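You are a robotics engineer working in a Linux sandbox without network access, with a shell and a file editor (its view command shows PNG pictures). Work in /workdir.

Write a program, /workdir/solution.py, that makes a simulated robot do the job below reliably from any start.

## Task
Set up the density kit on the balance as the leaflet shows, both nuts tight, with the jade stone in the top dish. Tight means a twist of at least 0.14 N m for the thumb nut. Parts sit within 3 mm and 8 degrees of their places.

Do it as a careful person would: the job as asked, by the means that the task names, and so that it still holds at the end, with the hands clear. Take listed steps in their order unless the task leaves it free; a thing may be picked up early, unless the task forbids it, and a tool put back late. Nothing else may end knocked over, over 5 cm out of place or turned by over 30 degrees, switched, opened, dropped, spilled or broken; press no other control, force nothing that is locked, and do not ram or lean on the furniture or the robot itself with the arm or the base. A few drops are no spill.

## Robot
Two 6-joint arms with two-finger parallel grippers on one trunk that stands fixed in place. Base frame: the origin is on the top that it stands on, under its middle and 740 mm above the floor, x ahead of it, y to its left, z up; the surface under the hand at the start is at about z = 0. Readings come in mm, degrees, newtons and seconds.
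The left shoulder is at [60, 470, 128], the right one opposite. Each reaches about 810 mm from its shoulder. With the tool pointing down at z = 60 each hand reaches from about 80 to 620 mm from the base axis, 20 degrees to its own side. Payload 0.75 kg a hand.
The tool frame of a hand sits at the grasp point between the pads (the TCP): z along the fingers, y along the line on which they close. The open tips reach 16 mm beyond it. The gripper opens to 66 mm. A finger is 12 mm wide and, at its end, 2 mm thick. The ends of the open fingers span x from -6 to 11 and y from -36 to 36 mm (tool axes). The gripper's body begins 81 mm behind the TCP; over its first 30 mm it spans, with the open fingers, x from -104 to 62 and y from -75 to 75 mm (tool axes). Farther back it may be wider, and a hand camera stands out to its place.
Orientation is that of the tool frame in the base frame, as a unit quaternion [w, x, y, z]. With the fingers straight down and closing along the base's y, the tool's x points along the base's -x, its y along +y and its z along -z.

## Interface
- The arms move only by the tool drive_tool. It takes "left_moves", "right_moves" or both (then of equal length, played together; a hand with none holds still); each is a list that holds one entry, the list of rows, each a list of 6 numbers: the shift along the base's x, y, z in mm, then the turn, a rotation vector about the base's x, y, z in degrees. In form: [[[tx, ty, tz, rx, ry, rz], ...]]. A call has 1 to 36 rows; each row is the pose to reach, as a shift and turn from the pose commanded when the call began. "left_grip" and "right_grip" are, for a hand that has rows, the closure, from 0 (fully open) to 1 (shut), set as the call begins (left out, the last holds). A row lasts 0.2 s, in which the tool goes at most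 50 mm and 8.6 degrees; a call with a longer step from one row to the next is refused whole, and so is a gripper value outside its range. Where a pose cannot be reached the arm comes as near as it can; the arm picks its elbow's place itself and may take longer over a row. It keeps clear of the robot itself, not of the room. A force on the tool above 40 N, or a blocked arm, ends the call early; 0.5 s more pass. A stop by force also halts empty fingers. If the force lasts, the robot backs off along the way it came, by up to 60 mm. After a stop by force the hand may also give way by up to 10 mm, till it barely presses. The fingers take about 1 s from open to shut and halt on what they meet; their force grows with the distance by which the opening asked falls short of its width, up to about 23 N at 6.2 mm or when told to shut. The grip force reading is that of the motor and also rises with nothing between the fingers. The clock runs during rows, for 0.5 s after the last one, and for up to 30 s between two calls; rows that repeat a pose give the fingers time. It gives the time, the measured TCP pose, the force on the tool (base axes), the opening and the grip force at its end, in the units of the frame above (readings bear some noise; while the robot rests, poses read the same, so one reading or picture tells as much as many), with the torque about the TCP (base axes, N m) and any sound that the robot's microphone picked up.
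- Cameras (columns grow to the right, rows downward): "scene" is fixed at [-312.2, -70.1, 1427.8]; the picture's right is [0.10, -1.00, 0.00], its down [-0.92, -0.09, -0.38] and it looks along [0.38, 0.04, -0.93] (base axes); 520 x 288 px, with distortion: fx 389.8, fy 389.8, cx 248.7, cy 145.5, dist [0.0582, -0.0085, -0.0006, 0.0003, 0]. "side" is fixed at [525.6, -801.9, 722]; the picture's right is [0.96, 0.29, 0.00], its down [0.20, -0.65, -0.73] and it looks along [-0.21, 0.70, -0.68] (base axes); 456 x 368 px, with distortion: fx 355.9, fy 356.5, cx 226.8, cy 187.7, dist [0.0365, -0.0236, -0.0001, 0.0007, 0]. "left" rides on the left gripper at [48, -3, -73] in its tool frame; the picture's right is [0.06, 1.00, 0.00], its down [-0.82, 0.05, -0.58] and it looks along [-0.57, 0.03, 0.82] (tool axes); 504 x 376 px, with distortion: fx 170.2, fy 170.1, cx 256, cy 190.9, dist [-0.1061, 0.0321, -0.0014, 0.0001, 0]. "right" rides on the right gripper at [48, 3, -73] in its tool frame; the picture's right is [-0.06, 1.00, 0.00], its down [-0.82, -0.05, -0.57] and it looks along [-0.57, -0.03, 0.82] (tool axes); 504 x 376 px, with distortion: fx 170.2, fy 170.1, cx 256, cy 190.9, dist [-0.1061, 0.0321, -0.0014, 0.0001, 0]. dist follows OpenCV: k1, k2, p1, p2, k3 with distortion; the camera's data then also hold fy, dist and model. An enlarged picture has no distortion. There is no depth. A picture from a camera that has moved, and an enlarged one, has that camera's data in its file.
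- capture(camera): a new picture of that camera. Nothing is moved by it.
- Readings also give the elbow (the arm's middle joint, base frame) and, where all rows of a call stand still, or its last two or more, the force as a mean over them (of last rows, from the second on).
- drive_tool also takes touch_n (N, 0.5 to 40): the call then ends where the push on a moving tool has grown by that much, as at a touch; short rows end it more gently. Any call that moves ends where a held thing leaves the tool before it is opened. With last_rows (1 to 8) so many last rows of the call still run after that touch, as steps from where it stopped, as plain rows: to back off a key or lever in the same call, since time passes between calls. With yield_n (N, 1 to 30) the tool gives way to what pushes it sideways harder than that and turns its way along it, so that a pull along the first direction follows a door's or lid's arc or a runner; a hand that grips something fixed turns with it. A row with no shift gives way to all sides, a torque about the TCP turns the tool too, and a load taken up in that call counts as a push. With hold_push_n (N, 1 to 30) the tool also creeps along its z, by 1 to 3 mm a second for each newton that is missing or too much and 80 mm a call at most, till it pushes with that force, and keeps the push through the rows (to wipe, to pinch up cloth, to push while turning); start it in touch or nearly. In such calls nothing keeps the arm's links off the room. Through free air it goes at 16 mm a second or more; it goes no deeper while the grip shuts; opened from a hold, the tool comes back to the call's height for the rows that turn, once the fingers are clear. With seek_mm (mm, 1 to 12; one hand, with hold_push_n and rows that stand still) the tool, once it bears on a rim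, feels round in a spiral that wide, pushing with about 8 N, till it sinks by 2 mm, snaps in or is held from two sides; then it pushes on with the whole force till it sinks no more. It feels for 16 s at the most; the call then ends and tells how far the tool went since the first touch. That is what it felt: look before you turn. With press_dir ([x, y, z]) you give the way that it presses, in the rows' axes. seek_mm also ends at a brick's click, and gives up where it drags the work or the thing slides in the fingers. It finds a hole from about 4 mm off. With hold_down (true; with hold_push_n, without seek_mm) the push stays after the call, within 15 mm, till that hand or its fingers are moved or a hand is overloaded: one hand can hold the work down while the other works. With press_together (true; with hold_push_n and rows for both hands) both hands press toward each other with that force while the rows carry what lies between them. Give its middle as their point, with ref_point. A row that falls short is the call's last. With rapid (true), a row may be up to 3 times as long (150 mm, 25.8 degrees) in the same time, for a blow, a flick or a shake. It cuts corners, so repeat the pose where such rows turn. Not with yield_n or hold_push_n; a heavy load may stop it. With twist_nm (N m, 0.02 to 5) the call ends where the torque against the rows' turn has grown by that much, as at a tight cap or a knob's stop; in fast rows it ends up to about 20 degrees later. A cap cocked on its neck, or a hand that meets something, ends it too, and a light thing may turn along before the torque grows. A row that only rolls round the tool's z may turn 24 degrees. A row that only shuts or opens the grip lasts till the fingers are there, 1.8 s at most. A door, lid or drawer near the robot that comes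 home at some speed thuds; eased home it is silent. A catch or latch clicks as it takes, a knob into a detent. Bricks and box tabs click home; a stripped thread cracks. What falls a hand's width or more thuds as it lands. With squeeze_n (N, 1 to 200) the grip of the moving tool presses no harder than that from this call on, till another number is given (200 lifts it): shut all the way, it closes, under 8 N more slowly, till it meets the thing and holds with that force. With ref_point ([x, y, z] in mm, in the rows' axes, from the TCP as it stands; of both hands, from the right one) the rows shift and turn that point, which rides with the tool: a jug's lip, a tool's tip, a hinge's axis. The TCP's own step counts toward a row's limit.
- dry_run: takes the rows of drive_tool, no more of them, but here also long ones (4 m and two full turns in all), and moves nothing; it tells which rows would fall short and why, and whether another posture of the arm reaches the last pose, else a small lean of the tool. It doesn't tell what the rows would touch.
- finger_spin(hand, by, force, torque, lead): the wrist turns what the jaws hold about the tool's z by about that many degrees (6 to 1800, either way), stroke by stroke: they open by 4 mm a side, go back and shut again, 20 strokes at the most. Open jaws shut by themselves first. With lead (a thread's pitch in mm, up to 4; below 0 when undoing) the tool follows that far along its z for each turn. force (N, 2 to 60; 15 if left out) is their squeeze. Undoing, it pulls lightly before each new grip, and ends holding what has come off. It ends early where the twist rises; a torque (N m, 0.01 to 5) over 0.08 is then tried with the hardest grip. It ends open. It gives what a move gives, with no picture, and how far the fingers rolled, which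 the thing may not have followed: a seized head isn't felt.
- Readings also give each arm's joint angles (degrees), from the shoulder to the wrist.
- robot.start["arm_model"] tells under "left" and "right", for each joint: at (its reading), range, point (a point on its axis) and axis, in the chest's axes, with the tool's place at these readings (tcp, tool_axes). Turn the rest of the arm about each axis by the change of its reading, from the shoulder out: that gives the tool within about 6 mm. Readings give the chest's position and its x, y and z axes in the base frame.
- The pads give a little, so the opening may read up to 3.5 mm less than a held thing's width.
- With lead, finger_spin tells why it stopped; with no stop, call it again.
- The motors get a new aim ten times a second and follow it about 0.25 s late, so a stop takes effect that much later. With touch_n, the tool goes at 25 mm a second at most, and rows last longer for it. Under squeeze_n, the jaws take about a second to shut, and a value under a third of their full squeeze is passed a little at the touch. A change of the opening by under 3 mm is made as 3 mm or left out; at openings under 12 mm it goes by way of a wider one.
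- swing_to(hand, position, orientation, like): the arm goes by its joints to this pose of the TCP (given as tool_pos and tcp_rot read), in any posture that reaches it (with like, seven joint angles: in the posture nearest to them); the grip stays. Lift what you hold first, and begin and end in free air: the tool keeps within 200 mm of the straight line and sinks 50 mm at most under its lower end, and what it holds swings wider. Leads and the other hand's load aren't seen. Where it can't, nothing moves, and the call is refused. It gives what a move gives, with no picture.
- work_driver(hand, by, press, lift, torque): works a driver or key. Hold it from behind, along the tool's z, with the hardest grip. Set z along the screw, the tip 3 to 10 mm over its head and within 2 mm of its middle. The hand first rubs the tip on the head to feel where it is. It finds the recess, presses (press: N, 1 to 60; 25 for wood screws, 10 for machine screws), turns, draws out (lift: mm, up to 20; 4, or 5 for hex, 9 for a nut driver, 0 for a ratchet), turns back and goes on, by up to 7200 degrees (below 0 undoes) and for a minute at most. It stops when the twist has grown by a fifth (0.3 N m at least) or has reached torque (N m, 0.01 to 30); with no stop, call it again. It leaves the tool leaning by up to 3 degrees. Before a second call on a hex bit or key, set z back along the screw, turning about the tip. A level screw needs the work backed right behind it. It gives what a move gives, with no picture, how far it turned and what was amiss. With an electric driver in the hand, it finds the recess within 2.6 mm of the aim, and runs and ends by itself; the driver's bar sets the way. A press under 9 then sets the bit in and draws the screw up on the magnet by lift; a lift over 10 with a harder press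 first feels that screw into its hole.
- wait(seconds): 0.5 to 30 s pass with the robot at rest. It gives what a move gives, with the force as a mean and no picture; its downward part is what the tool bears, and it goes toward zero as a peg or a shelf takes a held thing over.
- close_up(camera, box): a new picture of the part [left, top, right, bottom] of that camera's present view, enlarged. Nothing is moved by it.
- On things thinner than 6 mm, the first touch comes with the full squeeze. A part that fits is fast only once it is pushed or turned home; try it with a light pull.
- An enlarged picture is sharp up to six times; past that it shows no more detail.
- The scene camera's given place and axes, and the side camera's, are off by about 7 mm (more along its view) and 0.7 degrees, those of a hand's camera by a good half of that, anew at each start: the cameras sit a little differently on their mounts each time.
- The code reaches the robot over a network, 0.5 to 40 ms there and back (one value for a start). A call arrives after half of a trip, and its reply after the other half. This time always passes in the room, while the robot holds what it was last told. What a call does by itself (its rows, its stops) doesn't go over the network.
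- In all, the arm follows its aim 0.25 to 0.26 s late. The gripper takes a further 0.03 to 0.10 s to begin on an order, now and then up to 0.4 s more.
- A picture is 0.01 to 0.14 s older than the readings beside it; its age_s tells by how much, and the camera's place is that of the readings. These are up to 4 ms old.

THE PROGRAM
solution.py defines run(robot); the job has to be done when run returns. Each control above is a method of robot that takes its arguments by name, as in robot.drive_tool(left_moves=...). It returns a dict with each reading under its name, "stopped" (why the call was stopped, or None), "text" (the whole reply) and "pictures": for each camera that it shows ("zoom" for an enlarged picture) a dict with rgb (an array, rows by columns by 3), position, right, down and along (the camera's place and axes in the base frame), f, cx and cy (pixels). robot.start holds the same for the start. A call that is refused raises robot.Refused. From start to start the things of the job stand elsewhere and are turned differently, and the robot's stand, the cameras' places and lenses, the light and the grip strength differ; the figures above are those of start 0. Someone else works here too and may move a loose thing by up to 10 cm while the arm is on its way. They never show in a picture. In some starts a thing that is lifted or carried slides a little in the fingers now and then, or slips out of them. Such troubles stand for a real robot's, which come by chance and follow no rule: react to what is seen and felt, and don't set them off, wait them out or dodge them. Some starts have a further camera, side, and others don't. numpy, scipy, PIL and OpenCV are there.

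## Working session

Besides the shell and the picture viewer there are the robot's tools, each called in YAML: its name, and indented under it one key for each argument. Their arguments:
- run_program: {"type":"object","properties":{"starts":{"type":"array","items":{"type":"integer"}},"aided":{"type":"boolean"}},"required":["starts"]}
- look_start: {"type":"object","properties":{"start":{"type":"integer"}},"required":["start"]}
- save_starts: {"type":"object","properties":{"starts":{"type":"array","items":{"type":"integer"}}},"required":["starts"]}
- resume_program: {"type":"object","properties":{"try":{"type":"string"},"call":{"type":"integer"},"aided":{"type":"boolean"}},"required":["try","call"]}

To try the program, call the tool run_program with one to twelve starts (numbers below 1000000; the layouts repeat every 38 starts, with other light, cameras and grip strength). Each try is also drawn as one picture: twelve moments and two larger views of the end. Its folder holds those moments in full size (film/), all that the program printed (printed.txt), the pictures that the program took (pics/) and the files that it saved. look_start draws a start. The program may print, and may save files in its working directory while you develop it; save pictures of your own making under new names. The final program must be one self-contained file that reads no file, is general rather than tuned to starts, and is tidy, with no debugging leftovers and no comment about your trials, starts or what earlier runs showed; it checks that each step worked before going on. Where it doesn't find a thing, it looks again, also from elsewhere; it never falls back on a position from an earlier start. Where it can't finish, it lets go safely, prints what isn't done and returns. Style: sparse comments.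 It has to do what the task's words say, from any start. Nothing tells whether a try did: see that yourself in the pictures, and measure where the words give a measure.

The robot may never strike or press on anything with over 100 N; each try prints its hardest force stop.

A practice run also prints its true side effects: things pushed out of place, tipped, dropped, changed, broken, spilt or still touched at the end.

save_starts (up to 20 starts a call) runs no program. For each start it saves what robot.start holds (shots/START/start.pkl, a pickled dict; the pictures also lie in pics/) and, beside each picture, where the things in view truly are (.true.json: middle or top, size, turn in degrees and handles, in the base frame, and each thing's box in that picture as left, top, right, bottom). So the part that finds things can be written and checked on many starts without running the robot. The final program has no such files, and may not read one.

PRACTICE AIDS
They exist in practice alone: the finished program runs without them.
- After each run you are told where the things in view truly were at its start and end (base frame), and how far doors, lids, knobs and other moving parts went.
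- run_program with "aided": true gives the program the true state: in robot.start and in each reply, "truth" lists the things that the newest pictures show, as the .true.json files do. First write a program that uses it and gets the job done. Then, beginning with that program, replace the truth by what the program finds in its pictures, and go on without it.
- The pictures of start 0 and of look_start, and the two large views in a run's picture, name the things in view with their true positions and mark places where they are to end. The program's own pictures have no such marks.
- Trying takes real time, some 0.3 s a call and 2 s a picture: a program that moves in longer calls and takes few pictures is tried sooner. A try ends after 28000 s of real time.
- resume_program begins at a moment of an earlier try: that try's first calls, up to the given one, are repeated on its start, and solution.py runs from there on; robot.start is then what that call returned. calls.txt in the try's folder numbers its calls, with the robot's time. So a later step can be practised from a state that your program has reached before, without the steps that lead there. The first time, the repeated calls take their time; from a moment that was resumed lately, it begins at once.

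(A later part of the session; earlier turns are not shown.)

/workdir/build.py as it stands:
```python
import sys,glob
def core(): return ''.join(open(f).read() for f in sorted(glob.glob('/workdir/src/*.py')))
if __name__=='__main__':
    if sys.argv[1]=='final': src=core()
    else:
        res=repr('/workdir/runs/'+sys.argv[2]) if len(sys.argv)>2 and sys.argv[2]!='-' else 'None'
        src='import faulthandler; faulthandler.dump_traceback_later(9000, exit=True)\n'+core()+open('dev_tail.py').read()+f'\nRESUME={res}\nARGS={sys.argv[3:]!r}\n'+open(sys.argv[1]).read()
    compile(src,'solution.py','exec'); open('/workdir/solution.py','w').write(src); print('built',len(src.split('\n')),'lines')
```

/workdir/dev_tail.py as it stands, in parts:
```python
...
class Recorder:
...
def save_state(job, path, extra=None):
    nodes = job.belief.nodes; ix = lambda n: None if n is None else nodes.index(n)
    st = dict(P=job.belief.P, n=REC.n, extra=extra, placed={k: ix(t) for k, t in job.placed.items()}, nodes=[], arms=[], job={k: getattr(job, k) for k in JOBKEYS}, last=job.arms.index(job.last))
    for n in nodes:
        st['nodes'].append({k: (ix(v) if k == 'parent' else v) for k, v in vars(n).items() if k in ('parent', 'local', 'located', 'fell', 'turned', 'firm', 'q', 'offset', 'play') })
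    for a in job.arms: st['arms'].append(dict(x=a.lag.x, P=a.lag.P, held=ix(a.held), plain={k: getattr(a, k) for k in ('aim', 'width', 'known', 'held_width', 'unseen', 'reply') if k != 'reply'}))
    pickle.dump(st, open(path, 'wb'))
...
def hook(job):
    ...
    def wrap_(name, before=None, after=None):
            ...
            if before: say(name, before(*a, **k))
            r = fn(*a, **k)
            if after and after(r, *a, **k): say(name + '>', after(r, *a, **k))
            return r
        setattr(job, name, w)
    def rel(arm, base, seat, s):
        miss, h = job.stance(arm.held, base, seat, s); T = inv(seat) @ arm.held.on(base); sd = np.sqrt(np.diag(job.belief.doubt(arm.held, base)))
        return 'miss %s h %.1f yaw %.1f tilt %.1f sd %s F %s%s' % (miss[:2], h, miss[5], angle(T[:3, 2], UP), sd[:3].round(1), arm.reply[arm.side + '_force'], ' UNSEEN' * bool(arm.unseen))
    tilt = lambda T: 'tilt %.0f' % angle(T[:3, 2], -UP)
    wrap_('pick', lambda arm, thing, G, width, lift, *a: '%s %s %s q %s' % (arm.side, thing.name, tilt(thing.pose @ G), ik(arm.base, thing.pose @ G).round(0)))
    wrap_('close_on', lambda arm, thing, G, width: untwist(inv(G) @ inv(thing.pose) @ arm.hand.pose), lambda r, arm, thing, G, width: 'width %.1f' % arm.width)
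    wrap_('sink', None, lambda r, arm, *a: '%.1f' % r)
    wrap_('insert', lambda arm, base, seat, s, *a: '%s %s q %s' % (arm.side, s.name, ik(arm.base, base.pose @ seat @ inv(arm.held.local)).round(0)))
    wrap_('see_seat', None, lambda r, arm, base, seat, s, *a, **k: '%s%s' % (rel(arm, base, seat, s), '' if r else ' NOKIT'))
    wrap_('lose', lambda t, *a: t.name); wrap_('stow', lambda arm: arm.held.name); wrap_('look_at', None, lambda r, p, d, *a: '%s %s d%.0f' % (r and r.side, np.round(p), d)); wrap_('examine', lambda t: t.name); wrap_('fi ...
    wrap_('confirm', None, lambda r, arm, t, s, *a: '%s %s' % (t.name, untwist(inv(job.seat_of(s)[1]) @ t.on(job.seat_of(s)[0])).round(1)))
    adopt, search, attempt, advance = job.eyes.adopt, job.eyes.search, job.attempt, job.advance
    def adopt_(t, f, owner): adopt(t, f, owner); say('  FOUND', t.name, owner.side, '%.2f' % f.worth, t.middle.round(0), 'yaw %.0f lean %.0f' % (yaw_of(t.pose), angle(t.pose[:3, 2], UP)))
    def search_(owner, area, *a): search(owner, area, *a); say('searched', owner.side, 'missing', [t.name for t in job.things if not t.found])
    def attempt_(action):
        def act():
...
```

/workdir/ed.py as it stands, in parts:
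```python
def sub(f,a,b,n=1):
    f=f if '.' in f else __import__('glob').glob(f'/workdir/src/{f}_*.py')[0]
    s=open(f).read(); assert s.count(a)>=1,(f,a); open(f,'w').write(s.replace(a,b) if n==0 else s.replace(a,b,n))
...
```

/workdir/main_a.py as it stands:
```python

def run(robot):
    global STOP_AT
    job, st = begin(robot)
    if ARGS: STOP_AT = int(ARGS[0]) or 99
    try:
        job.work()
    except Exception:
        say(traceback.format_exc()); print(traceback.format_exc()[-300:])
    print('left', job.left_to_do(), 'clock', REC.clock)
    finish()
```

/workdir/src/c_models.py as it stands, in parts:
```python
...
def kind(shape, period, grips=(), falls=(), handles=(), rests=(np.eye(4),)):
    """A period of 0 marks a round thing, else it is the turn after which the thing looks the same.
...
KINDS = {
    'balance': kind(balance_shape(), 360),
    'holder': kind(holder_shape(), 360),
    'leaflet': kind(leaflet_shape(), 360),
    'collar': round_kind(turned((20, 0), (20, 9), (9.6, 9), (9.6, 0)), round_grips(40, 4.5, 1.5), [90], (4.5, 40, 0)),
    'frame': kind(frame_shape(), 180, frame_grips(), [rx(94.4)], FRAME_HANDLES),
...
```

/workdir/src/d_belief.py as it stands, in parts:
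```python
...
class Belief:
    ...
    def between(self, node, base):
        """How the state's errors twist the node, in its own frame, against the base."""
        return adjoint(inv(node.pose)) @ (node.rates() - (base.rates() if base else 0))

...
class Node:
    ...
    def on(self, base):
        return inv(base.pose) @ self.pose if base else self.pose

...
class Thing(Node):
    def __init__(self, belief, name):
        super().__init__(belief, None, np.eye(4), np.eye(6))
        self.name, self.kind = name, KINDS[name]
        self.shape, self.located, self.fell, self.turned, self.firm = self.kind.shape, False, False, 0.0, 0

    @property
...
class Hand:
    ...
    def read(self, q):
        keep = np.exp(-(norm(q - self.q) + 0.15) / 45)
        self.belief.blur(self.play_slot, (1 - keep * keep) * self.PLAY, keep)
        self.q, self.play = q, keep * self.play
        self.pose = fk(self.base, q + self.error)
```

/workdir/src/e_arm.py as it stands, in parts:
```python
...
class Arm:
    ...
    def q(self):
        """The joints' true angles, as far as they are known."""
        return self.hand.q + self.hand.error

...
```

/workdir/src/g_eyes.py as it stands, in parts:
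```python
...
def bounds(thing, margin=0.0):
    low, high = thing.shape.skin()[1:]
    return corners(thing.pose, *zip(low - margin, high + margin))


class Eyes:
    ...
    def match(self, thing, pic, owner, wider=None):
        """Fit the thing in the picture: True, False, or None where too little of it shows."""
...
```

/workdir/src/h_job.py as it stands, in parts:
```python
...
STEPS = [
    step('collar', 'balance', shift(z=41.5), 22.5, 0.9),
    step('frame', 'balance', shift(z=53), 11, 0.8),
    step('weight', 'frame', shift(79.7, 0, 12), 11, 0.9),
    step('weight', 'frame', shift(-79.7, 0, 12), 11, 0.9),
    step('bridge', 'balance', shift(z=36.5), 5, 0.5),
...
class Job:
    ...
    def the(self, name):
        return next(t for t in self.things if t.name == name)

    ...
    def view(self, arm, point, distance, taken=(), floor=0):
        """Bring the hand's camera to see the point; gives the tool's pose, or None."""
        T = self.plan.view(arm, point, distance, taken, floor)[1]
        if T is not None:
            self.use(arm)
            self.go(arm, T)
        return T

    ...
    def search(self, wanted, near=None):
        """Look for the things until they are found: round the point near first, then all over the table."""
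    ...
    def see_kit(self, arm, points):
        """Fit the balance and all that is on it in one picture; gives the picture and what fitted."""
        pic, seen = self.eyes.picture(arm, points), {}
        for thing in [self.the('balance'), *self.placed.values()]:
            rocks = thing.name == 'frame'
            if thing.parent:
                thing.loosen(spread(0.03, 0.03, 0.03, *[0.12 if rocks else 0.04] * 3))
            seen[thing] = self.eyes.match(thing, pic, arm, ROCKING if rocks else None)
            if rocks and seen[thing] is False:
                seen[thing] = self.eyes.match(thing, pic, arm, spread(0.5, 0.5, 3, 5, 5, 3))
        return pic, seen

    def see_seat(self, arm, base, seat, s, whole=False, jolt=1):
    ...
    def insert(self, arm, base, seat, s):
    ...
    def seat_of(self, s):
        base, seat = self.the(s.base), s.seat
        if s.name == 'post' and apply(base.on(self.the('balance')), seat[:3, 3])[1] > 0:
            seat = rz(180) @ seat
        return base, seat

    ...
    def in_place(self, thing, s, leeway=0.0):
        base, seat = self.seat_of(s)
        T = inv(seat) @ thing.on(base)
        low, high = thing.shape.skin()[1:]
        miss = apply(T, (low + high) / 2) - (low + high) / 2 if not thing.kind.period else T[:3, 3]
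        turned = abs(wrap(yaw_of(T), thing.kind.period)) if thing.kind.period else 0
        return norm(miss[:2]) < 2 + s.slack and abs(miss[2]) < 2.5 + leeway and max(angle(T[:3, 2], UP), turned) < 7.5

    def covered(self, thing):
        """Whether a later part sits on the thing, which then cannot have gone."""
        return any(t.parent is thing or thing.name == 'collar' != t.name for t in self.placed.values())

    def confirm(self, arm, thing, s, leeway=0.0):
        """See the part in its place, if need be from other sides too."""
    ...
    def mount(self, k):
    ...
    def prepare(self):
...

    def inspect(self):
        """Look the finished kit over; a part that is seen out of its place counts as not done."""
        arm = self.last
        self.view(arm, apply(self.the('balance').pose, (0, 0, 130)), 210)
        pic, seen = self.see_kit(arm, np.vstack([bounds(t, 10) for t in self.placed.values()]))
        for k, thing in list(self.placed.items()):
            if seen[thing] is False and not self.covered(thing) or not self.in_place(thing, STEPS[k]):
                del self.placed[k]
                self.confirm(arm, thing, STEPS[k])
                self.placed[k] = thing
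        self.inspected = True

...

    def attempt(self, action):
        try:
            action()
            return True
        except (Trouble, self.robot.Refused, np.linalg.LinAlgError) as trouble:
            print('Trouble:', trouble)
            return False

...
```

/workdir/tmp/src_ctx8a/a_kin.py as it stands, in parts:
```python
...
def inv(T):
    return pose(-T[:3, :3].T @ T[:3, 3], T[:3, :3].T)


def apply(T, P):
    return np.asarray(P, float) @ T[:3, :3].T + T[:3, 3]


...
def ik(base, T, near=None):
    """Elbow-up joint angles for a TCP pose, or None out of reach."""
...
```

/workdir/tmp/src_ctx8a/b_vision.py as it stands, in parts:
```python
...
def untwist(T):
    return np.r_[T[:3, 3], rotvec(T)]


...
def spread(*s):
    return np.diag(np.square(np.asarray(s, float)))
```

```bash
cd /workdir && cat > tmp/e1.py <<'E'
import sys; sys.path.insert(0,'/workdir')
from ed import *
sub('d',"""        self.name, self.kind = name, KINDS[name]
        self.shape, self.located, self.fell, self.turned, self.firm = self.kind.shape, False, False, 0.0, 0
""","""        self.name, self.kind, self.shape = name, KINDS[name], KINDS[name].shape
        self.located, self.fell, self.missed, self.turned, self.firm = False, False, 0, 0.0, 0
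""")
sub('h',"""                seen[thing] = self.eyes.match(thing, pic, arm, spread(0.5, 0.5, 3, 5, 5, 3))
""","""                seen[thing] = self.eyes.match(thing, pic, arm, spread(0.5, 0.5, 3, 5, 5, 3))
            thing.missed = 0 if seen[thing] else thing.missed + (seen[thing] is False)
""")
between('h','    def inspect(self):','    def attempt(self',"""    def check_again(self, k):
        thing = self.placed.pop(k)
        thing.missed = 0
        self.confirm(self.last, thing, STEPS[k])
        self.placed[k] = thing

    def inspect(self):
        \"\"\"Look the finished kit over; a part that is seen out of its place counts as not done.\"\"\"
        self.view(self.last, apply(self.the('balance').pose, (0, 0, 130)), 210)
        pic, seen = self.see_kit(self.last, np.vstack([bounds(t, 10) for t in self.placed.values()]))
        for k, thing in list(self.placed.items()):
            if seen[thing] is False and not self.covered(thing) or not self.in_place(thing, STEPS[k]):
                self.check_again(k)
        self.inspected = True

    def left_to_do(self):
        return [k for k in range(len(STEPS)) if k not in self.placed]

    def advance(self):
        missed = [k for k, t in self.placed.items() if t.missed > 4 and not self.covered(t)]
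        if not self.ready:
            self.prepare()
        elif missed and not any(arm.held for arm in self.arms):
            self.check_again(missed[0])
        elif self.left_to_do():
            self.mount(self.left_to_do()[0])
        else:
            self.inspect()

""")
sub('dev_tail.py',"ik(arm.base, thing.pose @ G).round(0)))","rq(ik(arm.base, thing.pose @ G))))")
sub('dev_tail.py',"ik(arm.base, base.pose @ seat @ inv(arm.held.local)).round(0)))","rq(ik(arm.base, base.pose @ seat @ inv(arm.held.local)))))")
sub('dev_tail.py',"    tilt = lambda T:","    rq = lambda q: None if q is None else q.round(0)\n    wrap_('check_again', lambda k: STEPS[k].name); wrap_('centre', lambda arm, t, s: untwist(inv(job.seat_of(s)[1]) @ t.on(job.seat_of(s)[0])).round(1))\n    tilt = lambda T:")
sub('dev_tail.py',"'fell', 'turned',","'fell', 'missed', 'turned',")
E
python3 tmp/e1.py && python3 build.py main_a.py - 0 && cat src/d_belief.py | sed -n 1,85p && sed -n 118,160p src/d_belief.py
```

```text
built 2688 lines


# ---------------------------------------------------------------- what is known: one Kalman filter over a tree of poses
class Belief:
    def __init__(self):
        self.P, self.nodes = np.zeros((0, 0)), []

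    def claim(self, cov):
        n = len(self.P)
        self.P = np.pad(self.P, (0, 6))
        self.P[n:, n:] = cov
        return slice(n, n + 6)

    def between(self, node, base):
        """How the state's errors twist the node, in its own frame, against the base."""
        return adjoint(inv(node.pose)) @ (node.rates() - (base.rates() if base else 0))

    def doubt(self, node, base=None):
        J = self.between(node, base)
        return J @ self.P @ J.T

    def learn(self, J, H, pull):
        """Take in a measurement of J times the error, with the information H and the information vector pull."""
        PJ = self.P @ J.T
        K = PJ @ np.linalg.inv(np.eye(len(H)) + H @ J @ PJ)
        self.P -= K @ H @ PJ.T
        self.P = (self.P + self.P.T) / 2
        step = K @ pull
        for node in self.nodes:
            node.nudge(step)

    def pin(self, node, base, wanted, sigma):
        """Take in that the node stands at the pose wanted on the base."""
        H = np.linalg.inv(spread(*sigma))
        self.learn(self.between(node, base), H, H @ untwist(inv(node.on(base)) @ wanted))

    def rewrite(self, slot, J):
        A = np.eye(len(self.P))
        A[slot] = J
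        self.P = A @ self.P @ A.T

    def blur(self, slot, cov, keep=1.0):
        self.P[slot] *= keep
        self.P[:, slot] *= keep
        self.P[slot, slot] += cov


def about(T, pivot, cov):
    """The covariance of twists in the frame pivot, as twists in the frame T."""
    A = adjoint(inv(T) @ pivot)
    return A @ cov @ A.T


class Node:
    def __init__(self, belief, parent, local, cov):
        self.belief, self.parent, self.local, self.slot = belief, parent, local, belief.claim(cov)
        belief.nodes.append(self)

    @property
    def pose(self):
        return self.parent.pose @ self.local if self.parent else self.local

    def on(self, base):
        return inv(base.pose) @ self.pose if base else self.pose

    def rates(self):
        J = self.parent.rates() if self.parent else np.zeros((6, len(self.belief.P)))
        J[:, self.slot] += adjoint(self.pose)
        return J

    def nudge(self, step):
        self.local = self.local @ twist(step[self.slot])

    def hang_on(self, parent):
        self.belief.rewrite(self.slot, self.belief.between(self, parent))
        self.parent, self.local = parent, self.on(parent)

    def put(self, parent, local, cov):
        self.parent, self.local = parent, local
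        self.belief.blur(self.slot, cov, 0.0)

    def loosen(self, cov):
        self.belief.blur(self.slot, cov)



    def rides_on(self, node):
        return self.parent is node or isinstance(self.parent, Thing) and self.parent.rides_on(node)


class Hand:
    """The tool's true pose: the joints as read, with fixed offsets and some play that changes with the posture."""
    PLAY = spread(0.06, 0.12, 0.15, 0.15, 0.2, 0.12)

    def __init__(self, belief, base, q):
        self.belief, self.base, self.q = belief, base, q
        J = jacobian(base, q)[:3]
        self.slot = belief.claim(np.linalg.inv(np.eye(6) / 1.9 ** 2 + J.T @ J / 12 ** 2))
        self.play_slot = belief.claim(self.PLAY)
        self.offset, self.play = np.zeros(6), np.zeros(6)
        self.nudge(np.zeros(len(belief.P)))
        belief.nodes.append(self)

    @property
    def error(self):
        return self.offset + self.play

    def rates(self):
        J = np.zeros((6, len(self.belief.P)))
        J[:, self.slot] = J[:, self.play_slot] = adjoint(pose(self.pose[:3, 3])) @ jacobian(self.base, self.q + self.error)
        return J

    def nudge(self, step):
        self.offset, self.play = self.offset + step[self.slot], self.play + step[self.play_slot]
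        self.pose = fk(self.base, self.q + self.error)

    def read(self, q):
        keep = np.exp(-(norm(q - self.q) + 0.15) / 45)
        self.belief.blur(self.play_slot, (1 - keep * keep) * self.PLAY, keep)
        self.q, self.play = q, keep * self.play
        self.pose = fk(self.base, q + self.error)
```

run_program:
  starts: [3,4,8,9,13,14,15,17,19]

```text
start 3: the program ran to its end; ended at 1505 s after 1774 calls; force stops 0; side effects: none; picture: runs/032_start3/film.png
truly, at the start (base frame, mm): density balance middle [344.0, -85.0, 32.0], turned -2.0 degrees; dust collar middle [236.0, -316.0, 5.0], turned 26.0 degrees; weighing frame middle [334.0, 157.0, 76.0], turned -88.0 degrees; counterweight middle [229.0, 70.0, 6.0], turned 33.0 degrees; counterweight middle [504.0, -313.0, 6.0], turned 107.0 degrees; beaker bridge middle [180.0, 247.0, 28.0], turned 87.0 degrees; small beaker middle [403.0, 188.0, 35.0], turned -163.0 degrees; thermometer post middle [138.0, 30.0, 5.0], turned 35.0 degrees; thermometer middle [406.0, -309.0, 102.0], turned -86.0 degrees; cross bar middle [261.0, 396.0, 5.0], turned -171.0 degrees; basket hanger middle [410.0, -366.0, 86.0], turned -86.0 degrees; weighing dish middle [336.0, -424.0, 9.0], turned -60.0 degrees; jade stone middle [249.0, 120.0, 7.0], turned 162.0 degrees; thumb nut middle [212.0, -187.0, 7.0], turned -179.0 degrees; thumb nut middle [111.0, -194.0, 7.0], turned -126.0 degrees; leaflet middle [619.0, -50.0, 133.0], turned -90.0 degrees
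truly, at the end (base frame, mm): density balance middle [344.0, -85.0, 32.0], turned -2.0 degrees; dust collar middle [345.0, -65.0, 47.0], turned 50.0 degrees; weighing frame middle [345.0, -65.0, 129.0], turned 176.0 degrees; counterweight middle [424.0, -71.0, 71.0], turned 163.0 degrees; counterweight middle [266.0, -60.0, 71.0], turned -32.0 degrees; beaker bridge middle [344.0, -65.0, 64.0], turned 178.0 degrees; small beaker middle [345.0, -66.0, 110.0], turned -140.0 degrees; thermometer post middle [343.0, -95.0, 114.0], turned -2.0 degrees; thermometer middle [345.0, -83.0, 127.0], turned -45.0 degrees; cross bar middle [344.0, -65.0, 187.0], turned -4.0 degrees; basket hanger middle [344.0, -65.0, 149.0], turned -31.0 degrees; weighing dish middle [345.0, -65.0, 210.0], turned -94.0 degrees; jade stone middle [344.0, -66.0, 220.0], turned 143.0 degrees; thumb nut middle [395.0, -68.0, 198.0], turned -149.0 degrees; thumb nut middle [295.0, -61.0, 198.0], turned -19.0 degrees; parts holder middle [412.0, -313.0, 64.0], turned -85.0 degrees
left [] clock 1505.4

start 4: the program ran to its end; ended at 1614 s after 2270 calls; force stops 1, the hardest at 43 N; side effects: none; picture: runs/032_start4/film.png
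truly, at the start (base frame, mm): density balance middle [349.0, -59.0, 32.0], turned 6.0 degrees; dust collar middle [206.0, -449.0, 5.0], turned 169.0 degrees; weighing frame middle [411.0, 228.0, 76.0], turned -85.0 degrees; counterweight middle [56.0, -66.0, 6.0], turned 150.0 degrees; counterweight middle [112.0, -226.0, 6.0], turned 69.0 degrees; beaker bridge middle [161.0, 89.0, 28.0], turned 15.0 degrees; small beaker middle [150.0, 278.0, 35.0], turned -79.0 degrees; thermometer post middle [258.0, -315.0, 5.0], turned -150.0 degrees; thermometer middle [414.0, -290.0, 102.0], turned -90.0 degrees; cross bar middle [313.0, 212.0, 5.0], turned 123.0 degrees; basket hanger middle [414.0, -347.0, 86.0], turned -90.0 degrees; weighing dish middle [543.0, -359.0, 9.0], turned 66.0 degrees; jade stone middle [525.0, 237.0, 7.0], turned 132.0 degrees; thumb nut middle [359.0, -289.0, 7.0], turned -26.0 degrees; thumb nut middle [185.0, -354.0, 7.0], turned 57.0 degrees; leaflet middle [600.0, -86.0, 133.0], turned -91.0 degrees
truly, at the end (base frame, mm): density balance middle [349.0, -59.0, 32.0], turned 6.0 degrees; dust collar middle [348.0, -40.0, 47.0], turned 145.0 degrees; weighing frame middle [347.0, -39.0, 129.0], turned -176.0 degrees; counterweight middle [426.0, -33.0, 71.0], turned -160.0 degrees; counterweight middle [269.0, -45.0, 71.0], turned 166.0 degrees; beaker bridge middle [348.0, -39.0, 64.0], turned 6.0 degrees; small beaker middle [349.0, -39.0, 110.0], turned -162.0 degrees; thermometer post middle [351.0, -69.0, 114.0], turned 6.0 degrees; thermometer middle [350.0, -57.0, 127.0], turned -25.0 degrees; cross bar middle [348.0, -39.0, 187.0], turned 4.0 degrees; basket hanger middle [347.0, -39.0, 149.0], turned -42.0 degrees; weighing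 dish middle [347.0, -38.0, 210.0], turned -4.0 degrees; jade stone middle [347.0, -38.0, 220.0], turned 76.0 degrees; thumb nut middle [397.0, -36.0, 198.0], turned 66.0 degrees; thumb nut middle [297.0, -43.0, 198.0], turned -172.0 degrees; parts holder middle [420.0, -295.0, 64.0], turned -91.0 degrees
Trouble: the right arm was stopped: stopped in row 10 (right hand): the force on the tool passed its limit at 43 N (the readings are from after the stop); the commanded pose is now the measured one
Trouble: no grip brings the post to its place
Trouble: the thermometer has been moved
left [] clock 1614.4

start 8: the program ran to its end; ended at 1614 s after 2364 calls; force stops 0; side effects: none; picture: runs/032_start8/film.png
truly, at the start (base frame, mm): density balance middle [372.0, -85.0, 32.0], turned -170.0 degrees; dust collar middle [567.0, -354.0, 5.0], turned 168.0 degrees; weighing frame middle [373.0, 149.0, 76.0], turned -108.0 degrees; counterweight middle [276.0, -306.0, 6.0], turned 34.0 degrees; counterweight middle [196.0, -112.0, 6.0], turned 115.0 degrees; beaker bridge middle [131.0, 65.0, 28.0], turned -83.0 degrees; small beaker middle [268.0, 255.0, 35.0], turned 170.0 degrees; thermometer post middle [184.0, -368.0, 5.0], turned -165.0 degrees; thermometer middle [391.0, -326.0, 102.0], turned -90.0 degrees; cross bar middle [182.0, 336.0, 5.0], turned 107.0 degrees; basket hanger middle [391.0, -383.0, 86.0], turned -90.0 degrees; weighing dish middle [324.0, -397.0, 9.0], turned -171.0 degrees; jade stone middle [479.0, 84.0, 7.0], turned -41.0 degrees; thumb nut middle [181.0, -28.0, 7.0], turned -112.0 degrees; thumb nut middle [467.0, -446.0, 7.0], turned 117.0 degrees; leaflet middle [617.0, -65.0, 133.0], turned -89.0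 degrees
truly, at the end (base frame, mm): density balance middle [372.0, -85.0, 32.0], turned -170.0 degrees; dust collar middle [376.0, -105.0, 47.0], turned -151.0 degrees; weighing frame middle [376.0, -105.0, 129.0], turned -172.0 degrees; counterweight middle [298.0, -117.0, 71.0], turned 104.0 degrees; counterweight middle [454.0, -94.0, 71.0], turned -116.0 degrees; beaker bridge middle [376.0, -105.0, 64.0], turned 10.0 degrees; small beaker middle [376.0, -106.0, 110.0], turned 151.0 degrees; thermometer post middle [371.0, -76.0, 114.0], turned -170.0 degrees; thermometer middle [373.0, -87.0, 127.0], turned -5.0 degrees; cross bar middle [376.0, -105.0, 187.0], turned 8.0 degrees; basket hanger middle [377.0, -105.0, 149.0], turned -67.0 degrees; weighing dish middle [377.0, -105.0, 210.0], turned 169.0 degrees; jade stone middle [377.0, -104.0, 220.0], turned -169.0 degrees; thumb nut middle [425.0, -98.0, 198.0], turned -104.0 degrees; thumb nut middle [326.0, -112.0, 198.0], turned 8.0 degrees; parts holder middle [397.0, -331.0, 64.0], turned -90.0 degrees
Trouble: the jade is not where it was
left [] clock 1613.7

start 9: the program ran to its end; ended at 1633 s after 1079 calls; force stops 0; side effects: none; picture: runs/032_start9/film.png
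truly, at the start (base frame, mm): density balance middle [359.0, 54.0, 32.0], turned -88.0 degrees; dust collar middle [239.0, -104.0, 5.0], turned 82.0 degrees; weighing frame middle [425.0, 323.0, 76.0], turned -74.0 degrees; counterweight middle [257.0, -249.0, 6.0], turned -28.0 degrees; counterweight middle [297.0, -99.0, 6.0], turned 174.0 degrees; beaker bridge middle [298.0, 227.0, 28.0], turned -76.0 degrees; small beaker middle [107.0, 98.0, 35.0], turned 86.0 degrees; thermometer post middle [193.0, -38.0, 17.0], turned 112.0 degrees; thermometer middle [457.0, -173.0, 102.0], turned -98.0 degrees; cross bar middle [199.0, 369.0, 5.0], turned 57.0 degrees; basket hanger middle [449.0, -229.0, 86.0], turned -98.0 degrees; weighing dish middle [165.0, -305.0, 9.0], turned 73.0 degrees; jade stone middle [299.0, 331.0, 7.0], turned 45.0 degrees; thumb nut middle [173.0, 71.0, 7.0], turned 52.0 degrees; thumb nut middle [330.0, -282.0, 7.0], turned 65.0 degrees; parts holder middle [463.0, -179.0, 64.0], turned -98.0 degrees
truly, at the end (base frame, mm): density balance middle [359.0, 54.0, 32.0], turned -88.0 degrees; dust collar middle [379.0, 55.0, 47.0], turned 98.0 degrees; weighing frame middle [379.0, 54.0, 129.0], turned -90.0 degrees; counterweight middle [379.0, -25.0, 71.0], turned 106.0 degrees; counterweight middle [380.0, 134.0, 71.0], turned 163.0 degrees; beaker bridge middle [380.0, 54.0, 64.0], turned -88.0 degrees; small beaker middle [380.0, 55.0, 110.0], turned -134.0 degrees; thermometer post middle [350.0, 53.0, 114.0], turned -88.0 degrees; thermometer middle [362.0, 54.0, 127.0], turned -90.0 degrees; cross bar middle [379.0, 54.0, 187.0], turned 89.0 degrees; basket hanger middle [379.0, 55.0, 149.0], turned -152.0 degrees; weighing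 dish middle [379.0, 55.0, 210.0], turned 160.0 degrees; jade stone middle [381.0, 54.0, 220.0], turned 45.0 degrees; thumb nut middle [379.0, 104.0, 198.0], turned -163.0 degrees; thumb nut middle [379.0, 4.0, 198.0], turned 50.0 degrees; parts holder middle [462.0, -178.0, 64.0], turned -98.0 degrees
Trouble: the beaker is not where it was
Trouble: the right arm does not reach that far
left [] clock 1633.0

start 13: the program ran to its end; ended at 1726 s after 3042 calls; force stops 0; side effects: none; picture: runs/032_start13/film.png
truly, at the start (base frame, mm): density balance middle [332.0, -58.0, 32.0], turned -93.0 degrees; dust collar middle [150.0, 0.0, 5.0], turned -67.0 degrees; weighing frame middle [394.0, 245.0, 76.0], turned -97.0 degrees; counterweight middle [124.0, -334.0, 6.0], turned -121.0 degrees; counterweight middle [502.0, -383.0, 6.0], turned -140.0 degrees; beaker bridge middle [142.0, -111.0, 28.0], turned -19.0 degrees; small beaker middle [48.0, 209.0, 35.0], turned 26.0 degrees; thermometer post middle [218.0, -276.0, 5.0], turned -177.0 degrees; thermometer middle [372.0, -348.0, 102.0], turned -85.0 degrees; cross bar middle [296.0, 206.0, 5.0], turned 100.0 degrees; basket hanger middle [377.0, -405.0, 86.0], turned -85.0 degrees; weighing dish middle [306.0, -206.0, 9.0], turned 143.0 degrees; jade stone middle [116.0, 209.0, 7.0], turned 136.0 degrees; thumb nut middle [204.0, -432.0, 7.0], turned 46.0 degrees; thumb nut middle [370.0, -214.0, 7.0], turned 109.0 degrees; leaflet middle [577.0, 18.0, 133.0], turned -100.0 degrees
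truly, at the end (base frame, mm): density balance middle [332.0, -58.0, 32.0], turned -93.0 degrees; dust collar middle [352.0, -59.0, 47.0], turned -146.0 degrees; weighing frame middle [352.0, -59.0, 129.0], turned -94.0 degrees; counterweight middle [358.0, 20.0, 71.0], turned 178.0 degrees; counterweight middle [346.0, -137.0, 71.0], turned -173.0 degrees; beaker bridge middle [352.0, -60.0, 64.0], turned -93.0 degrees; small beaker middle [352.0, -60.0, 110.0], turned 91.0 degrees; thermometer post middle [323.0, -58.0, 114.0], turned -93.0 degrees; thermometer middle [334.0, -58.0, 127.0], turned -78.0 degrees; cross bar middle [352.0, -60.0, 187.0], turned 86.0 degrees; basket hanger middle [351.0, -60.0, 149.0], turned -27.0 degrees; weighing dish middle [351.0, -59.0, 210.0], turned -176.0 degrees; jade stone middle [351.0, -60.0, 220.0], turned 104.0 degrees; thumb nut middle [356.0, -9.0, 198.0], turned 13.0 degrees; thumb nut middle [348.0, -109.0, 198.0], turned -148.0 degrees; parts holder middle [378.0, -352.0, 64.0], turned -84.0 degrees
Trouble: no grip brings the beaker to its place
left [] clock 1726.4

start 14: the program ran to its end; ended at 1715 s after 1103 calls; force stops 0; side effects: none; picture: runs/032_start14/film.png
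truly, at the start (base frame, mm): density balance middle [281.0, -54.0, 32.0], turned -93.0 degrees; dust collar middle [245.0, -292.0, 5.0], turned -75.0 degrees; weighing frame middle [348.0, 192.0, 76.0], turned -106.0 degrees; counterweight middle [195.0, 106.0, 6.0], turned -128.0 degrees; counterweight middle [423.0, -43.0, 6.0], turned -57.0 degrees; beaker bridge middle [441.0, 116.0, 28.0], turned -179.0 degrees; small beaker middle [100.0, 217.0, 35.0], turned -168.0 degrees; thermometer post middle [446.0, -148.0, 5.0], turned 178.0 degrees; thermometer middle [413.0, -283.0, 102.0], turned -91.0 degrees; cross bar middle [360.0, 434.0, 5.0], turned -62.0 degrees; basket hanger middle [412.0, -340.0, 86.0], turned -91.0 degrees; weighing dish middle [247.0, -207.0, 9.0], turned -157.0 degrees; jade stone middle [171.0, 251.0, 7.0], turned -8.0 degrees; thumb nut middle [363.0, -411.0, 7.0], turned -145.0 degrees; thumb nut middle [336.0, -242.0, 7.0], turned -16.0 degrees; parts holder middle [419.0, -288.0, 64.0], turned -91.0 degrees
truly, at the end (base frame, mm): density balance middle [281.0, -54.0, 32.0], turned -93.0 degrees; dust collar middle [301.0, -55.0, 47.0], turned -49.0 degrees; weighing frame middle [301.0, -55.0, 129.0], turned -95.0 degrees; counterweight middle [294.0, -134.0, 71.0], turned -151.0 degrees; counterweight middle [308.0, 23.0, 71.0], turned -3.0 degrees; beaker bridge middle [302.0, -55.0, 64.0], turned -93.0 degrees; small beaker middle [301.0, -55.0, 110.0], turned 128.0 degrees; thermometer post middle [272.0, -53.0, 114.0], turned -93.0 degrees; thermometer middle [283.0, -54.0, 127.0], turned -92.0 degrees; cross bar middle [302.0, -56.0, 187.0], turned -95.0 degrees; basket hanger middle [302.0, -56.0, 149.0], turned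 -35.0 degrees; weighing dish middle [302.0, -55.0, 210.0], turned -116.0 degrees; jade stone middle [302.0, -53.0, 220.0], turned 35.0 degrees; thumb nut middle [306.0, -6.0, 198.0], turned -40.0 degrees; thumb nut middle [297.0, -105.0, 198.0], turned 98.0 degrees; parts holder middle [419.0, -288.0, 64.0], turned -91.0 degrees
Trouble: the weight is not where it was
Trouble: the beaker does not go in
left [] clock 1715.4

start 15: the program ran to its end; ended at 1858 s after 2178 calls; force stops 0; side effects: none; picture: runs/032_start15/film.png
truly, at the start (base frame, mm): density balance middle [403.0, -45.0, 32.0], turned -93.0 degrees; dust collar middle [220.0, -208.0, 5.0], turned -145.0 degrees; weighing frame middle [446.0, 187.0, 76.0], turned -101.0 degrees; counterweight middle [89.0, -187.0, 6.0], turned -111.0 degrees; counterweight middle [303.0, -201.0, 6.0], turned 3.0 degrees; beaker bridge middle [207.0, 61.0, 28.0], turned -7.0 degrees; small beaker middle [356.0, 377.0, 35.0], turned -152.0 degrees; thermometer post middle [270.0, -289.0, 5.0], turned 103.0 degrees; thermometer middle [410.0, -303.0, 102.0], turned -96.0 degrees; cross bar middle [335.0, 225.0, 5.0], turned 174.0 degrees; basket hanger middle [404.0, -359.0, 86.0], turned -96.0 degrees; weighing dish middle [190.0, -340.0, 9.0], turned -15.0 degrees; jade stone middle [130.0, 217.0, 7.0], turned -177.0 degrees; thumb nut middle [285.0, -432.0, 7.0], turned 34.0 degrees; thumb nut middle [490.0, -279.0, 7.0], turned -40.0 degrees; leaflet middle [619.0, -50.0, 133.0], turned -90.0 degrees
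truly, at the end (base frame, mm): density balance middle [403.0, -45.0, 32.0], turned -93.0 degrees; dust collar middle [423.0, -45.0, 47.0], turned -163.0 degrees; weighing frame middle [423.0, -46.0, 129.0], turned -95.0 degrees; counterweight middle [430.0, 33.0, 71.0], turned -101.0 degrees; counterweight middle [417.0, -124.0, 71.0], turned 134.0 degrees; beaker bridge middle [424.0, -46.0, 64.0], turned -93.0 degrees; small beaker middle [423.0, -47.0, 110.0], turned 129.0 degrees; thermometer post middle [394.0, -44.0, 114.0], turned -92.0 degrees; thermometer middle [406.0, -44.0, 127.0], turned -93.0 degrees; cross bar middle [423.0, -46.0, 187.0], turned -95.0 degrees; basket hanger middle [424.0, -45.0, 149.0], turned -80.0 degrees; weighing dish middle [423.0, -45.0, 210.0], turned 85.0 degrees; jade stone middle [423.0, -44.0, 220.0], turned 151.0 degrees; thumb nut middle [419.0, -95.0, 198.0], turned 152.0 degrees; thumb nut middle [427.0, 4.0, 198.0], turned 29.0 degrees; parts holder middle [415.0, -309.0, 64.0], turned -96.0 degrees
Trouble: the weight is not in its place
Trouble: no grip brings the beaker to its place
left [] clock 1858.3

start 17: the program ran to its end; ended at 1418 s after 847 calls; force stops 0; side effects: none; picture: runs/032_start17/film.png
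truly, at the start (base frame, mm): density balance middle [258.0, 22.0, 32.0], turned -94.0 degrees; dust collar middle [291.0, -191.0, 5.0], turned 147.0 degrees; weighing frame middle [438.0, 204.0, 76.0], turned -61.0 degrees; counterweight middle [216.0, -228.0, 6.0], turned -115.0 degrees; counterweight middle [416.0, -53.0, 6.0], turned -148.0 degrees; beaker bridge middle [193.0, 198.0, 28.0], turned 76.0 degrees; small beaker middle [177.0, 340.0, 35.0], turned 86.0 degrees; thermometer post middle [453.0, 53.0, 5.0], turned -9.0 degrees; thermometer middle [400.0, -196.0, 102.0], turned -91.0 degrees; cross bar middle [338.0, 247.0, 5.0], turned -90.0 degrees; basket hanger middle [399.0, -253.0, 86.0], turned -91.0 degrees; weighing dish middle [105.0, -67.0, 9.0], turned -69.0 degrees; jade stone middle [299.0, 468.0, 7.0], turned 161.0 degrees; thumb nut middle [331.0, -361.0, 7.0], turned -154.0 degrees; thumb nut middle [28.0, -116.0, 7.0], turned -22.0 degrees; parts holder middle [405.0, -201.0, 64.0], turned -91.0 degrees
truly, at the end (base frame, mm): density balance middle [258.0, 22.0, 32.0], turned -94.0 degrees; dust collar middle [278.0, 21.0, 47.0], turned 172.0 degrees; weighing frame middle [278.0, 20.0, 129.0], turned -96.0 degrees; counterweight middle [270.0, -58.0, 71.0], turned 11.0 degrees; counterweight middle [287.0, 99.0, 71.0], turned -154.0 degrees; beaker bridge middle [279.0, 20.0, 64.0], turned 86.0 degrees; small beaker middle [278.0, 19.0, 110.0], turned 51.0 degrees; thermometer post middle [249.0, 22.0, 114.0], turned -94.0 degrees; thermometer middle [260.0, 22.0, 127.0], turned -64.0 degrees; cross bar middle [279.0, 20.0, 187.0], turned -96.0 degrees; basket hanger middle [279.0, 20.0, 149.0], turned -52.0 degrees; weighing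 dish middle [280.0, 21.0, 210.0], turned -59.0 degrees; jade stone middle [279.0, 19.0, 220.0], turned 97.0 degrees; thumb nut middle [273.0, -29.0, 198.0], turned 13.0 degrees; thumb nut middle [284.0, 70.0, 198.0], turned 162.0 degrees; parts holder middle [406.0, -203.0, 64.0], turned -91.0 degrees
left [] clock 1418.3

start 19: the program ran to its end; ended at 1648 s after 2644 calls; force stops 0; side effects: none; picture: runs/032_start19/film.png
truly, at the start (base frame, mm): density balance middle [324.0, -86.0, 32.0], turned -94.0 degrees; dust collar middle [272.0, -280.0, 5.0], turned 5.0 degrees; weighing frame middle [399.0, 185.0, 76.0], turned -90.0 degrees; counterweight middle [468.0, -124.0, 6.0], turned 130.0 degrees; counterweight middle [484.0, -188.0, 6.0], turned -172.0 degrees; beaker bridge middle [221.0, 104.0, 28.0], turned -152.0 degrees; small beaker middle [463.0, 258.0, 35.0], turned 91.0 degrees; thermometer post middle [490.0, 104.0, 5.0], turned -32.0 degrees; thermometer middle [401.0, -307.0, 102.0], turned -88.0 degrees; cross bar middle [169.0, 316.0, 5.0], turned -117.0 degrees; basket hanger middle [404.0, -364.0, 86.0], turned -88.0 degrees; weighing dish middle [228.0, -483.0, 9.0], turned -14.0 degrees; jade stone middle [286.0, 259.0, 7.0], turned -144.0 degrees; thumb nut middle [185.0, -317.0, 7.0], turned 20.0 degrees; thumb nut middle [305.0, -423.0, 7.0], turned 50.0 degrees; leaflet middle [622.0, -40.0, 133.0], turned -90.0 degrees
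truly, at the end (base frame, mm): density balance middle [324.0, -86.0, 32.0], turned -94.0 degrees; dust collar middle [344.0, -88.0, 47.0], turned 17.0 degrees; weighing frame middle [344.0, -88.0, 129.0], turned -96.0 degrees; counterweight middle [336.0, -166.0, 71.0], turned 36.0 degrees; counterweight middle [352.0, -9.0, 71.0], turned -133.0 degrees; beaker bridge middle [345.0, -87.0, 64.0], turned 86.0 degrees; small beaker middle [345.0, -86.0, 110.0], turned 177.0 degrees; thermometer post middle [315.0, -85.0, 114.0], turned -93.0 degrees; thermometer middle [327.0, -85.0, 127.0], turned -78.0 degrees; cross bar middle [344.0, -88.0, 187.0], turned 84.0 degrees; basket hanger middle [344.0, -88.0, 149.0], turned -35.0 degrees; weighing dish middle [344.0, -88.0, 210.0], turned -20.0 degrees; jade stone middle [343.0, -91.0, 220.0], turned 91.0 degrees; thumb nut middle [349.0, -38.0, 198.0], turned 104.0 degrees; thumb nut middle [339.0, -138.0, 198.0], turned -132.0 degrees; parts holder middle [408.0, -311.0, 64.0], turned -88.0 degrees
Trouble: the dish does not go in
left [] clock 1647.8
```

```bash
cd /workdir && cp -r src tmp/src_ctx10a
for s in 3 4 8 9 13 14 15 17 19; do echo "== $s"; grep -E "TROUBLE|STOPPED|SOUND|check_again|END" runs/032_start$s/log.txt | cut -c1-230; done; ls runs/032_start3; cat runs/032_start3/printed.txt | head -20
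```

```text
== 3
1774  3211 END clock 1505.4 cpu 234
== 4
1547  1196 STOPPED stopped in row 10 (right hand): the force on the tool passed its limit at 43 N (the readings are from after the stop); the commanded pose is now the measured one
1547  1196 TROUBLE Trouble('the right arm was stopped: stopped in row 10 (right hand): the force on the tool passed its limit at 43 N (the readings are from after the stop); the commanded p hop<settle<pick<fetch<mount<advance
1549  1202 TROUBLE Trouble('no grip brings the post to its place') fetch<mount<advance
1674  1438 TROUBLE Trouble('the thermometer has been moved') pick<fetch<mount<advance
2268  3517 check_again weight
2270  3523 END clock 1614.4 cpu 234
== 8
2324  3378 TROUBLE Trouble('the jade is not where it was') still_there<pick<fetch<mount<advance
2364  3462 END clock 1613.7 cpu 234
== 9
 272   631 TROUBLE Trouble('the beaker is not where it was') still_there<pick<fetch<mount<advance
 753  2179 TROUBLE Trouble('the right arm does not reach that far') line<slide<draw_out<insert<mount<advance
1079  3410 END clock 1633.0 cpu 255
== 13
2465  1675 TROUBLE Trouble('no grip brings the beaker to its place') fetch<mount<advance
3042  3746 END clock 1726.4 cpu 266
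== 14
 149   302 TROUBLE Trouble('the weight is not where it was') still_there<pick<fetch<mount<advance
 536  1096 TROUBLE Trouble('the beaker does not go in') insert<mount<advance
1101  3520 check_again beaker
1103  3527 END clock 1715.4 cpu 273
== 15
 158   440 TROUBLE Trouble('the weight is not in its place') confirm<mount<advance
1489  1366 TROUBLE Trouble('no grip brings the beaker to its place') fetch<mount<advance
2178  3926 END clock 1858.3 cpu 267
== 17
 667  2621 STOPPED stopped in row 5 (right hand): the held thing left the tool; the commanded pose is now the measured one
 847  2968 END clock 1418.3 cpu 201
== 19
2599  3469 TROUBLE Trouble('the dish does not go in') insert<mount<advance
2644  3596 END clock 1647.8 cpu 302
calls.pkl
calls.txt
ck_0_36.pkl
ck_10_1542.pkl
ck_11_1681.pkl
ck_12_1716.pkl
ck_13_1744.pkl
ck_14_1771.pkl
ck_1_76.pkl
ck_2_103.pkl
ck_3_158.pkl
ck_4_218.pkl
ck_5_254.pkl
ck_6_1062.pkl
ck_7_1183.pkl
ck_8_1233.pkl
ck_9_1418.pkl
film
film.png
log.txt
m
pics
printed.txt
solution.py
start.pkl
v
left [] clock 1505.4
```

```bash
cd /workdir && cat > tmp/nuts.py <<'E'
import re,sys,glob
for d in sorted(glob.glob('/workdir/runs/%s_*'%sys.argv[1])):
    L=open(d+'/log.txt').read().split('\n'); seq=[]; out=[]; tot=0
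    for l in L:
        if '=== STEP' in l and seq: out.append((tot,seq)); seq=[]; tot=0
        m=re.search(r"swivel> (\S+)\.\.(\S+) went (\S+) twist (\S+) w (\S+) F .* grip (\S+)",l)
        if m and float(m[2])>float(m[1]): seq.append((float(m[3]),float(m[4]),m[6])); tot+=float(m[3])
    for tot,s in out: print(d.split('/')[-1],'turned %.0f'%tot,'grip',s[-1][2],' '.join('%.0f:%.2f'%(a,b) for a,b,_ in s[-8:]))
E
python3 tmp/nuts.py 032
```

```text
032_start13 turned 2201 grip 20.8 13:0.02 13:0.00 13:0.01 6:0.16 13:0.09 6:0.14 6:0.21 6:0.21
032_start13 turned 2198 grip 20.7 13:0.05 13:0.09 13:0.14 6:0.13 6:0.06 13:0.20 6:0.24 6:0.23
032_start14 turned 2199 grip 21.4 13:0.06 13:0.08 13:0.11 6:0.13 4:0.16 12:0.14 6:0.19 6:0.25
032_start14 turned 2324 grip 20.0 6:0.14 6:0.10 6:0.07 12:0.18 6:0.09 13:0.14 6:0.22 6:0.22
032_start15 turned 2327 grip 21.4 13:0.03 13:0.14 6:0.16 6:0.07 13:0.00 9:0.19 12:0.23 6:0.23
032_start15 turned 2199 grip 20.9 13:0.06 13:0.07 13:0.12 7:0.11 6:0.13 5:0.20 6:0.23 6:0.25
032_start17 turned 2189 grip 21.9 13:0.04 13:0.05 13:-0.02 13:0.12 6:0.11 6:0.08 12:0.15 6:0.25
032_start17 turned 2278 grip 21.6 5:0.11 6:0.15 7:-0.01 6:0.10 6:-0.02 5:0.07 6:0.13 5:0.22
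032_start19 turned 2203 grip 24.4 5:0.06 13:0.08 13:0.10 6:0.16 6:0.07 13:0.16 6:0.23 6:0.27
032_start19 turned 2199 grip 24.4 13:0.05 13:0.11 6:0.15 6:0.16 6:0.13 6:0.12 6:0.21 6:0.24
032_start3 turned 2204 grip 21.4 13:0.03 13:0.05 13:0.08 12:0.20 6:0.15 6:0.08 13:0.16 6:0.25
032_start3 turned 2187 grip 20.7 13:0.07 13:0.03 7:0.07 13:0.07 13:0.11 6:0.14 6:0.20 5:0.25
032_start4 turned 2199 grip 19.8 13:0.02 13:0.08 13:0.09 6:0.06 13:0.15 6:0.17 6:0.22 6:0.22
032_start4 turned 2282 grip 19.5 6:0.03 6:0.10 6:0.17 6:0.16 6:0.15 6:0.07 6:0.11 6:0.27
032_start8 turned 2180 grip 24.1 115:-0.00 13:0.01 13:0.03 13:0.02 13:0.09 6:0.14 6:0.24 6:0.22
032_start8 turned 2191 grip 23.1 6:0.04 13:0.01 13:0.04 13:0.07 13:0.08 12:0.18 6:0.24 6:0.20
032_start9 turned 2236 grip 20.6 6:0.16 6:0.21 6:0.14 6:0.12 6:0.06 6:0.08 5:0.17 6:0.20
032_start9 turned 2190 grip 22.6 80:0.06 13:0.01 13:0.07 13:0.03 13:0.07 13:0.17 6:0.20 6:0.27
```

```bash
cd /workdir && cat > tmp/nuts2.py <<'E'
import re,sys,glob,numpy as np
for d in sorted(glob.glob('/workdir/runs/%s_*'%sys.argv[1])):
    L=open(d+'/log.txt').read().split('\n'); seq=[]; out=[]; tot=0
    for l in L:
        if '=== STEP' in l and seq: out.append((tot,seq)); seq=[]; tot=0
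        m=re.search(r"swivel> (\S+)\.\.(\S+) went (\S+) twist (\S+) w (\S+) F .* grip (\S+)",l)
        if m and float(m[2])>float(m[1]): tot+=float(m[3]); seq.append((tot,float(m[4]),float(m[1])==0))
    for tot,s in out:
        fr=np.array([b for a,b,_ in s if a<2100])
        print(d.split('/')[-1][4:],'free n%d mean %.3f sd %.3f max %.2f |'%(len(fr),fr.mean(),fr.std(),fr.max()),' '.join('%s%.0f:%.0f'%('/'*n,a-2100,100*b) for a,b,n in s if a>=2100))
E
python3 tmp/nuts2.py 032
```

```text
start13 free n15 mean -0.011 sd 0.048 max 0.06 | /12:-1 25:-0 38:2 51:0 64:1 70:16 /83:9 89:14 95:21 101:21
start13 free n7 mean 0.034 sd 0.021 max 0.07 | /9:7 22:1 35:5 48:9 61:14 67:13 73:6 86:20 92:24 98:23
start14 free n14 mean 0.051 sd 0.023 max 0.09 | /13:2 26:3 39:6 52:8 65:11 71:13 75:16 /87:14 93:19 99:25
start14 free n7 mean 0.019 sd 0.046 max 0.09 | /9:3 20:6 /33:1 46:8 59:11 65:12 71:8 84:11 90:14 96:19 102:17 108:14 114:9 120:4 132:20 139:13 145:8 157:17 163:17 169:14 175:10 181:7 193:18 199:9 212:14 218:22 224:22
start15 free n19 mean 0.018 sd 0.036 max 0.11 | /0:-4 /13:1 26:-3 39:-3 52:-4 65:-4 78:-2 91:-4 104:-9 105:6 /118:9 130:12 136:8 149:8 162:3 175:14 181:16 187:7 200:0 209:19 /221:23 227:23
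start15 free n12 mean 0.043 sd 0.033 max 0.11 | /11:7 24:9 30:5 43:6 56:7 69:12 76:11 82:13 87:20 93:23 99:25
start17 free n9 mean -0.032 sd 0.040 max 0.05 | /7:2 20:4 33:5 46:-2 59:12 65:11 71:8 83:15 89:25
start17 free n7 mean 0.049 sd 0.015 max 0.07 | /11:5 24:-0 37:5 50:7 63:11 69:19 75:13 81:9 94:20 100:19 106:20 113:10 119:13 125:19 132:7 137:11 143:15 150:-1 156:10 162:-2 /167:7 173:13 178:22
start19 free n13 mean 0.012 sd 0.032 max 0.06 | /9:0 22:0 35:5 40:6 /53:8 66:10 72:16 78:7 91:16 97:23 103:27
start19 free n7 mean 0.044 sd 0.014 max 0.07 | /11:0 24:4 37:1 50:5 63:11 69:15 75:16 81:13 87:12 93:21 99:24
start3 free n7 mean 0.026 sd 0.028 max 0.07 | /9:3 22:6 35:3 48:5 61:8 73:20 79:15 85:8 98:16 104:25
start3 free n12 mean 0.037 sd 0.043 max 0.10 | /11:2 24:7 37:3 44:7 /57:7 70:11 76:14 82:20 87:25
start4 free n7 mean 0.051 sd 0.037 max 0.10 | /10:9 23:1 36:2 49:8 62:9 68:6 81:15 87:17 93:22 99:22
start4 free n15 mean 0.030 sd 0.040 max 0.12 | /11:1 24:-2 37:1 50:-3 60:0 /73:13 79:18 85:16 91:18 97:11 103:3 116:9 122:21 128:15 134:13 140:3 146:10 152:17 158:16 164:15 170:7 176:11 182:27
start8 free n7 mean 0.030 sd 0.021 max 0.07 | /10:-0 23:1 36:3 49:2 62:9 68:14 74:24 80:22
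start8 free n14 mean 0.061 sd 0.032 max 0.10 | /9:4 15:4 /28:1 41:4 54:7 67:8 79:18 85:24 91:20
start9 free n7 mean 0.037 sd 0.024 max 0.07 | /11:3 24:5 37:5 50:2 63:8 76:5 89:9 95:16 101:21 107:14 113:12 119:6 125:8 130:17 136:20
start9 free n27 mean 0.037 sd 0.027 max 0.12 | /13:6 /26:1 39:7 52:3 65:7 78:17 84:20 90:27
```

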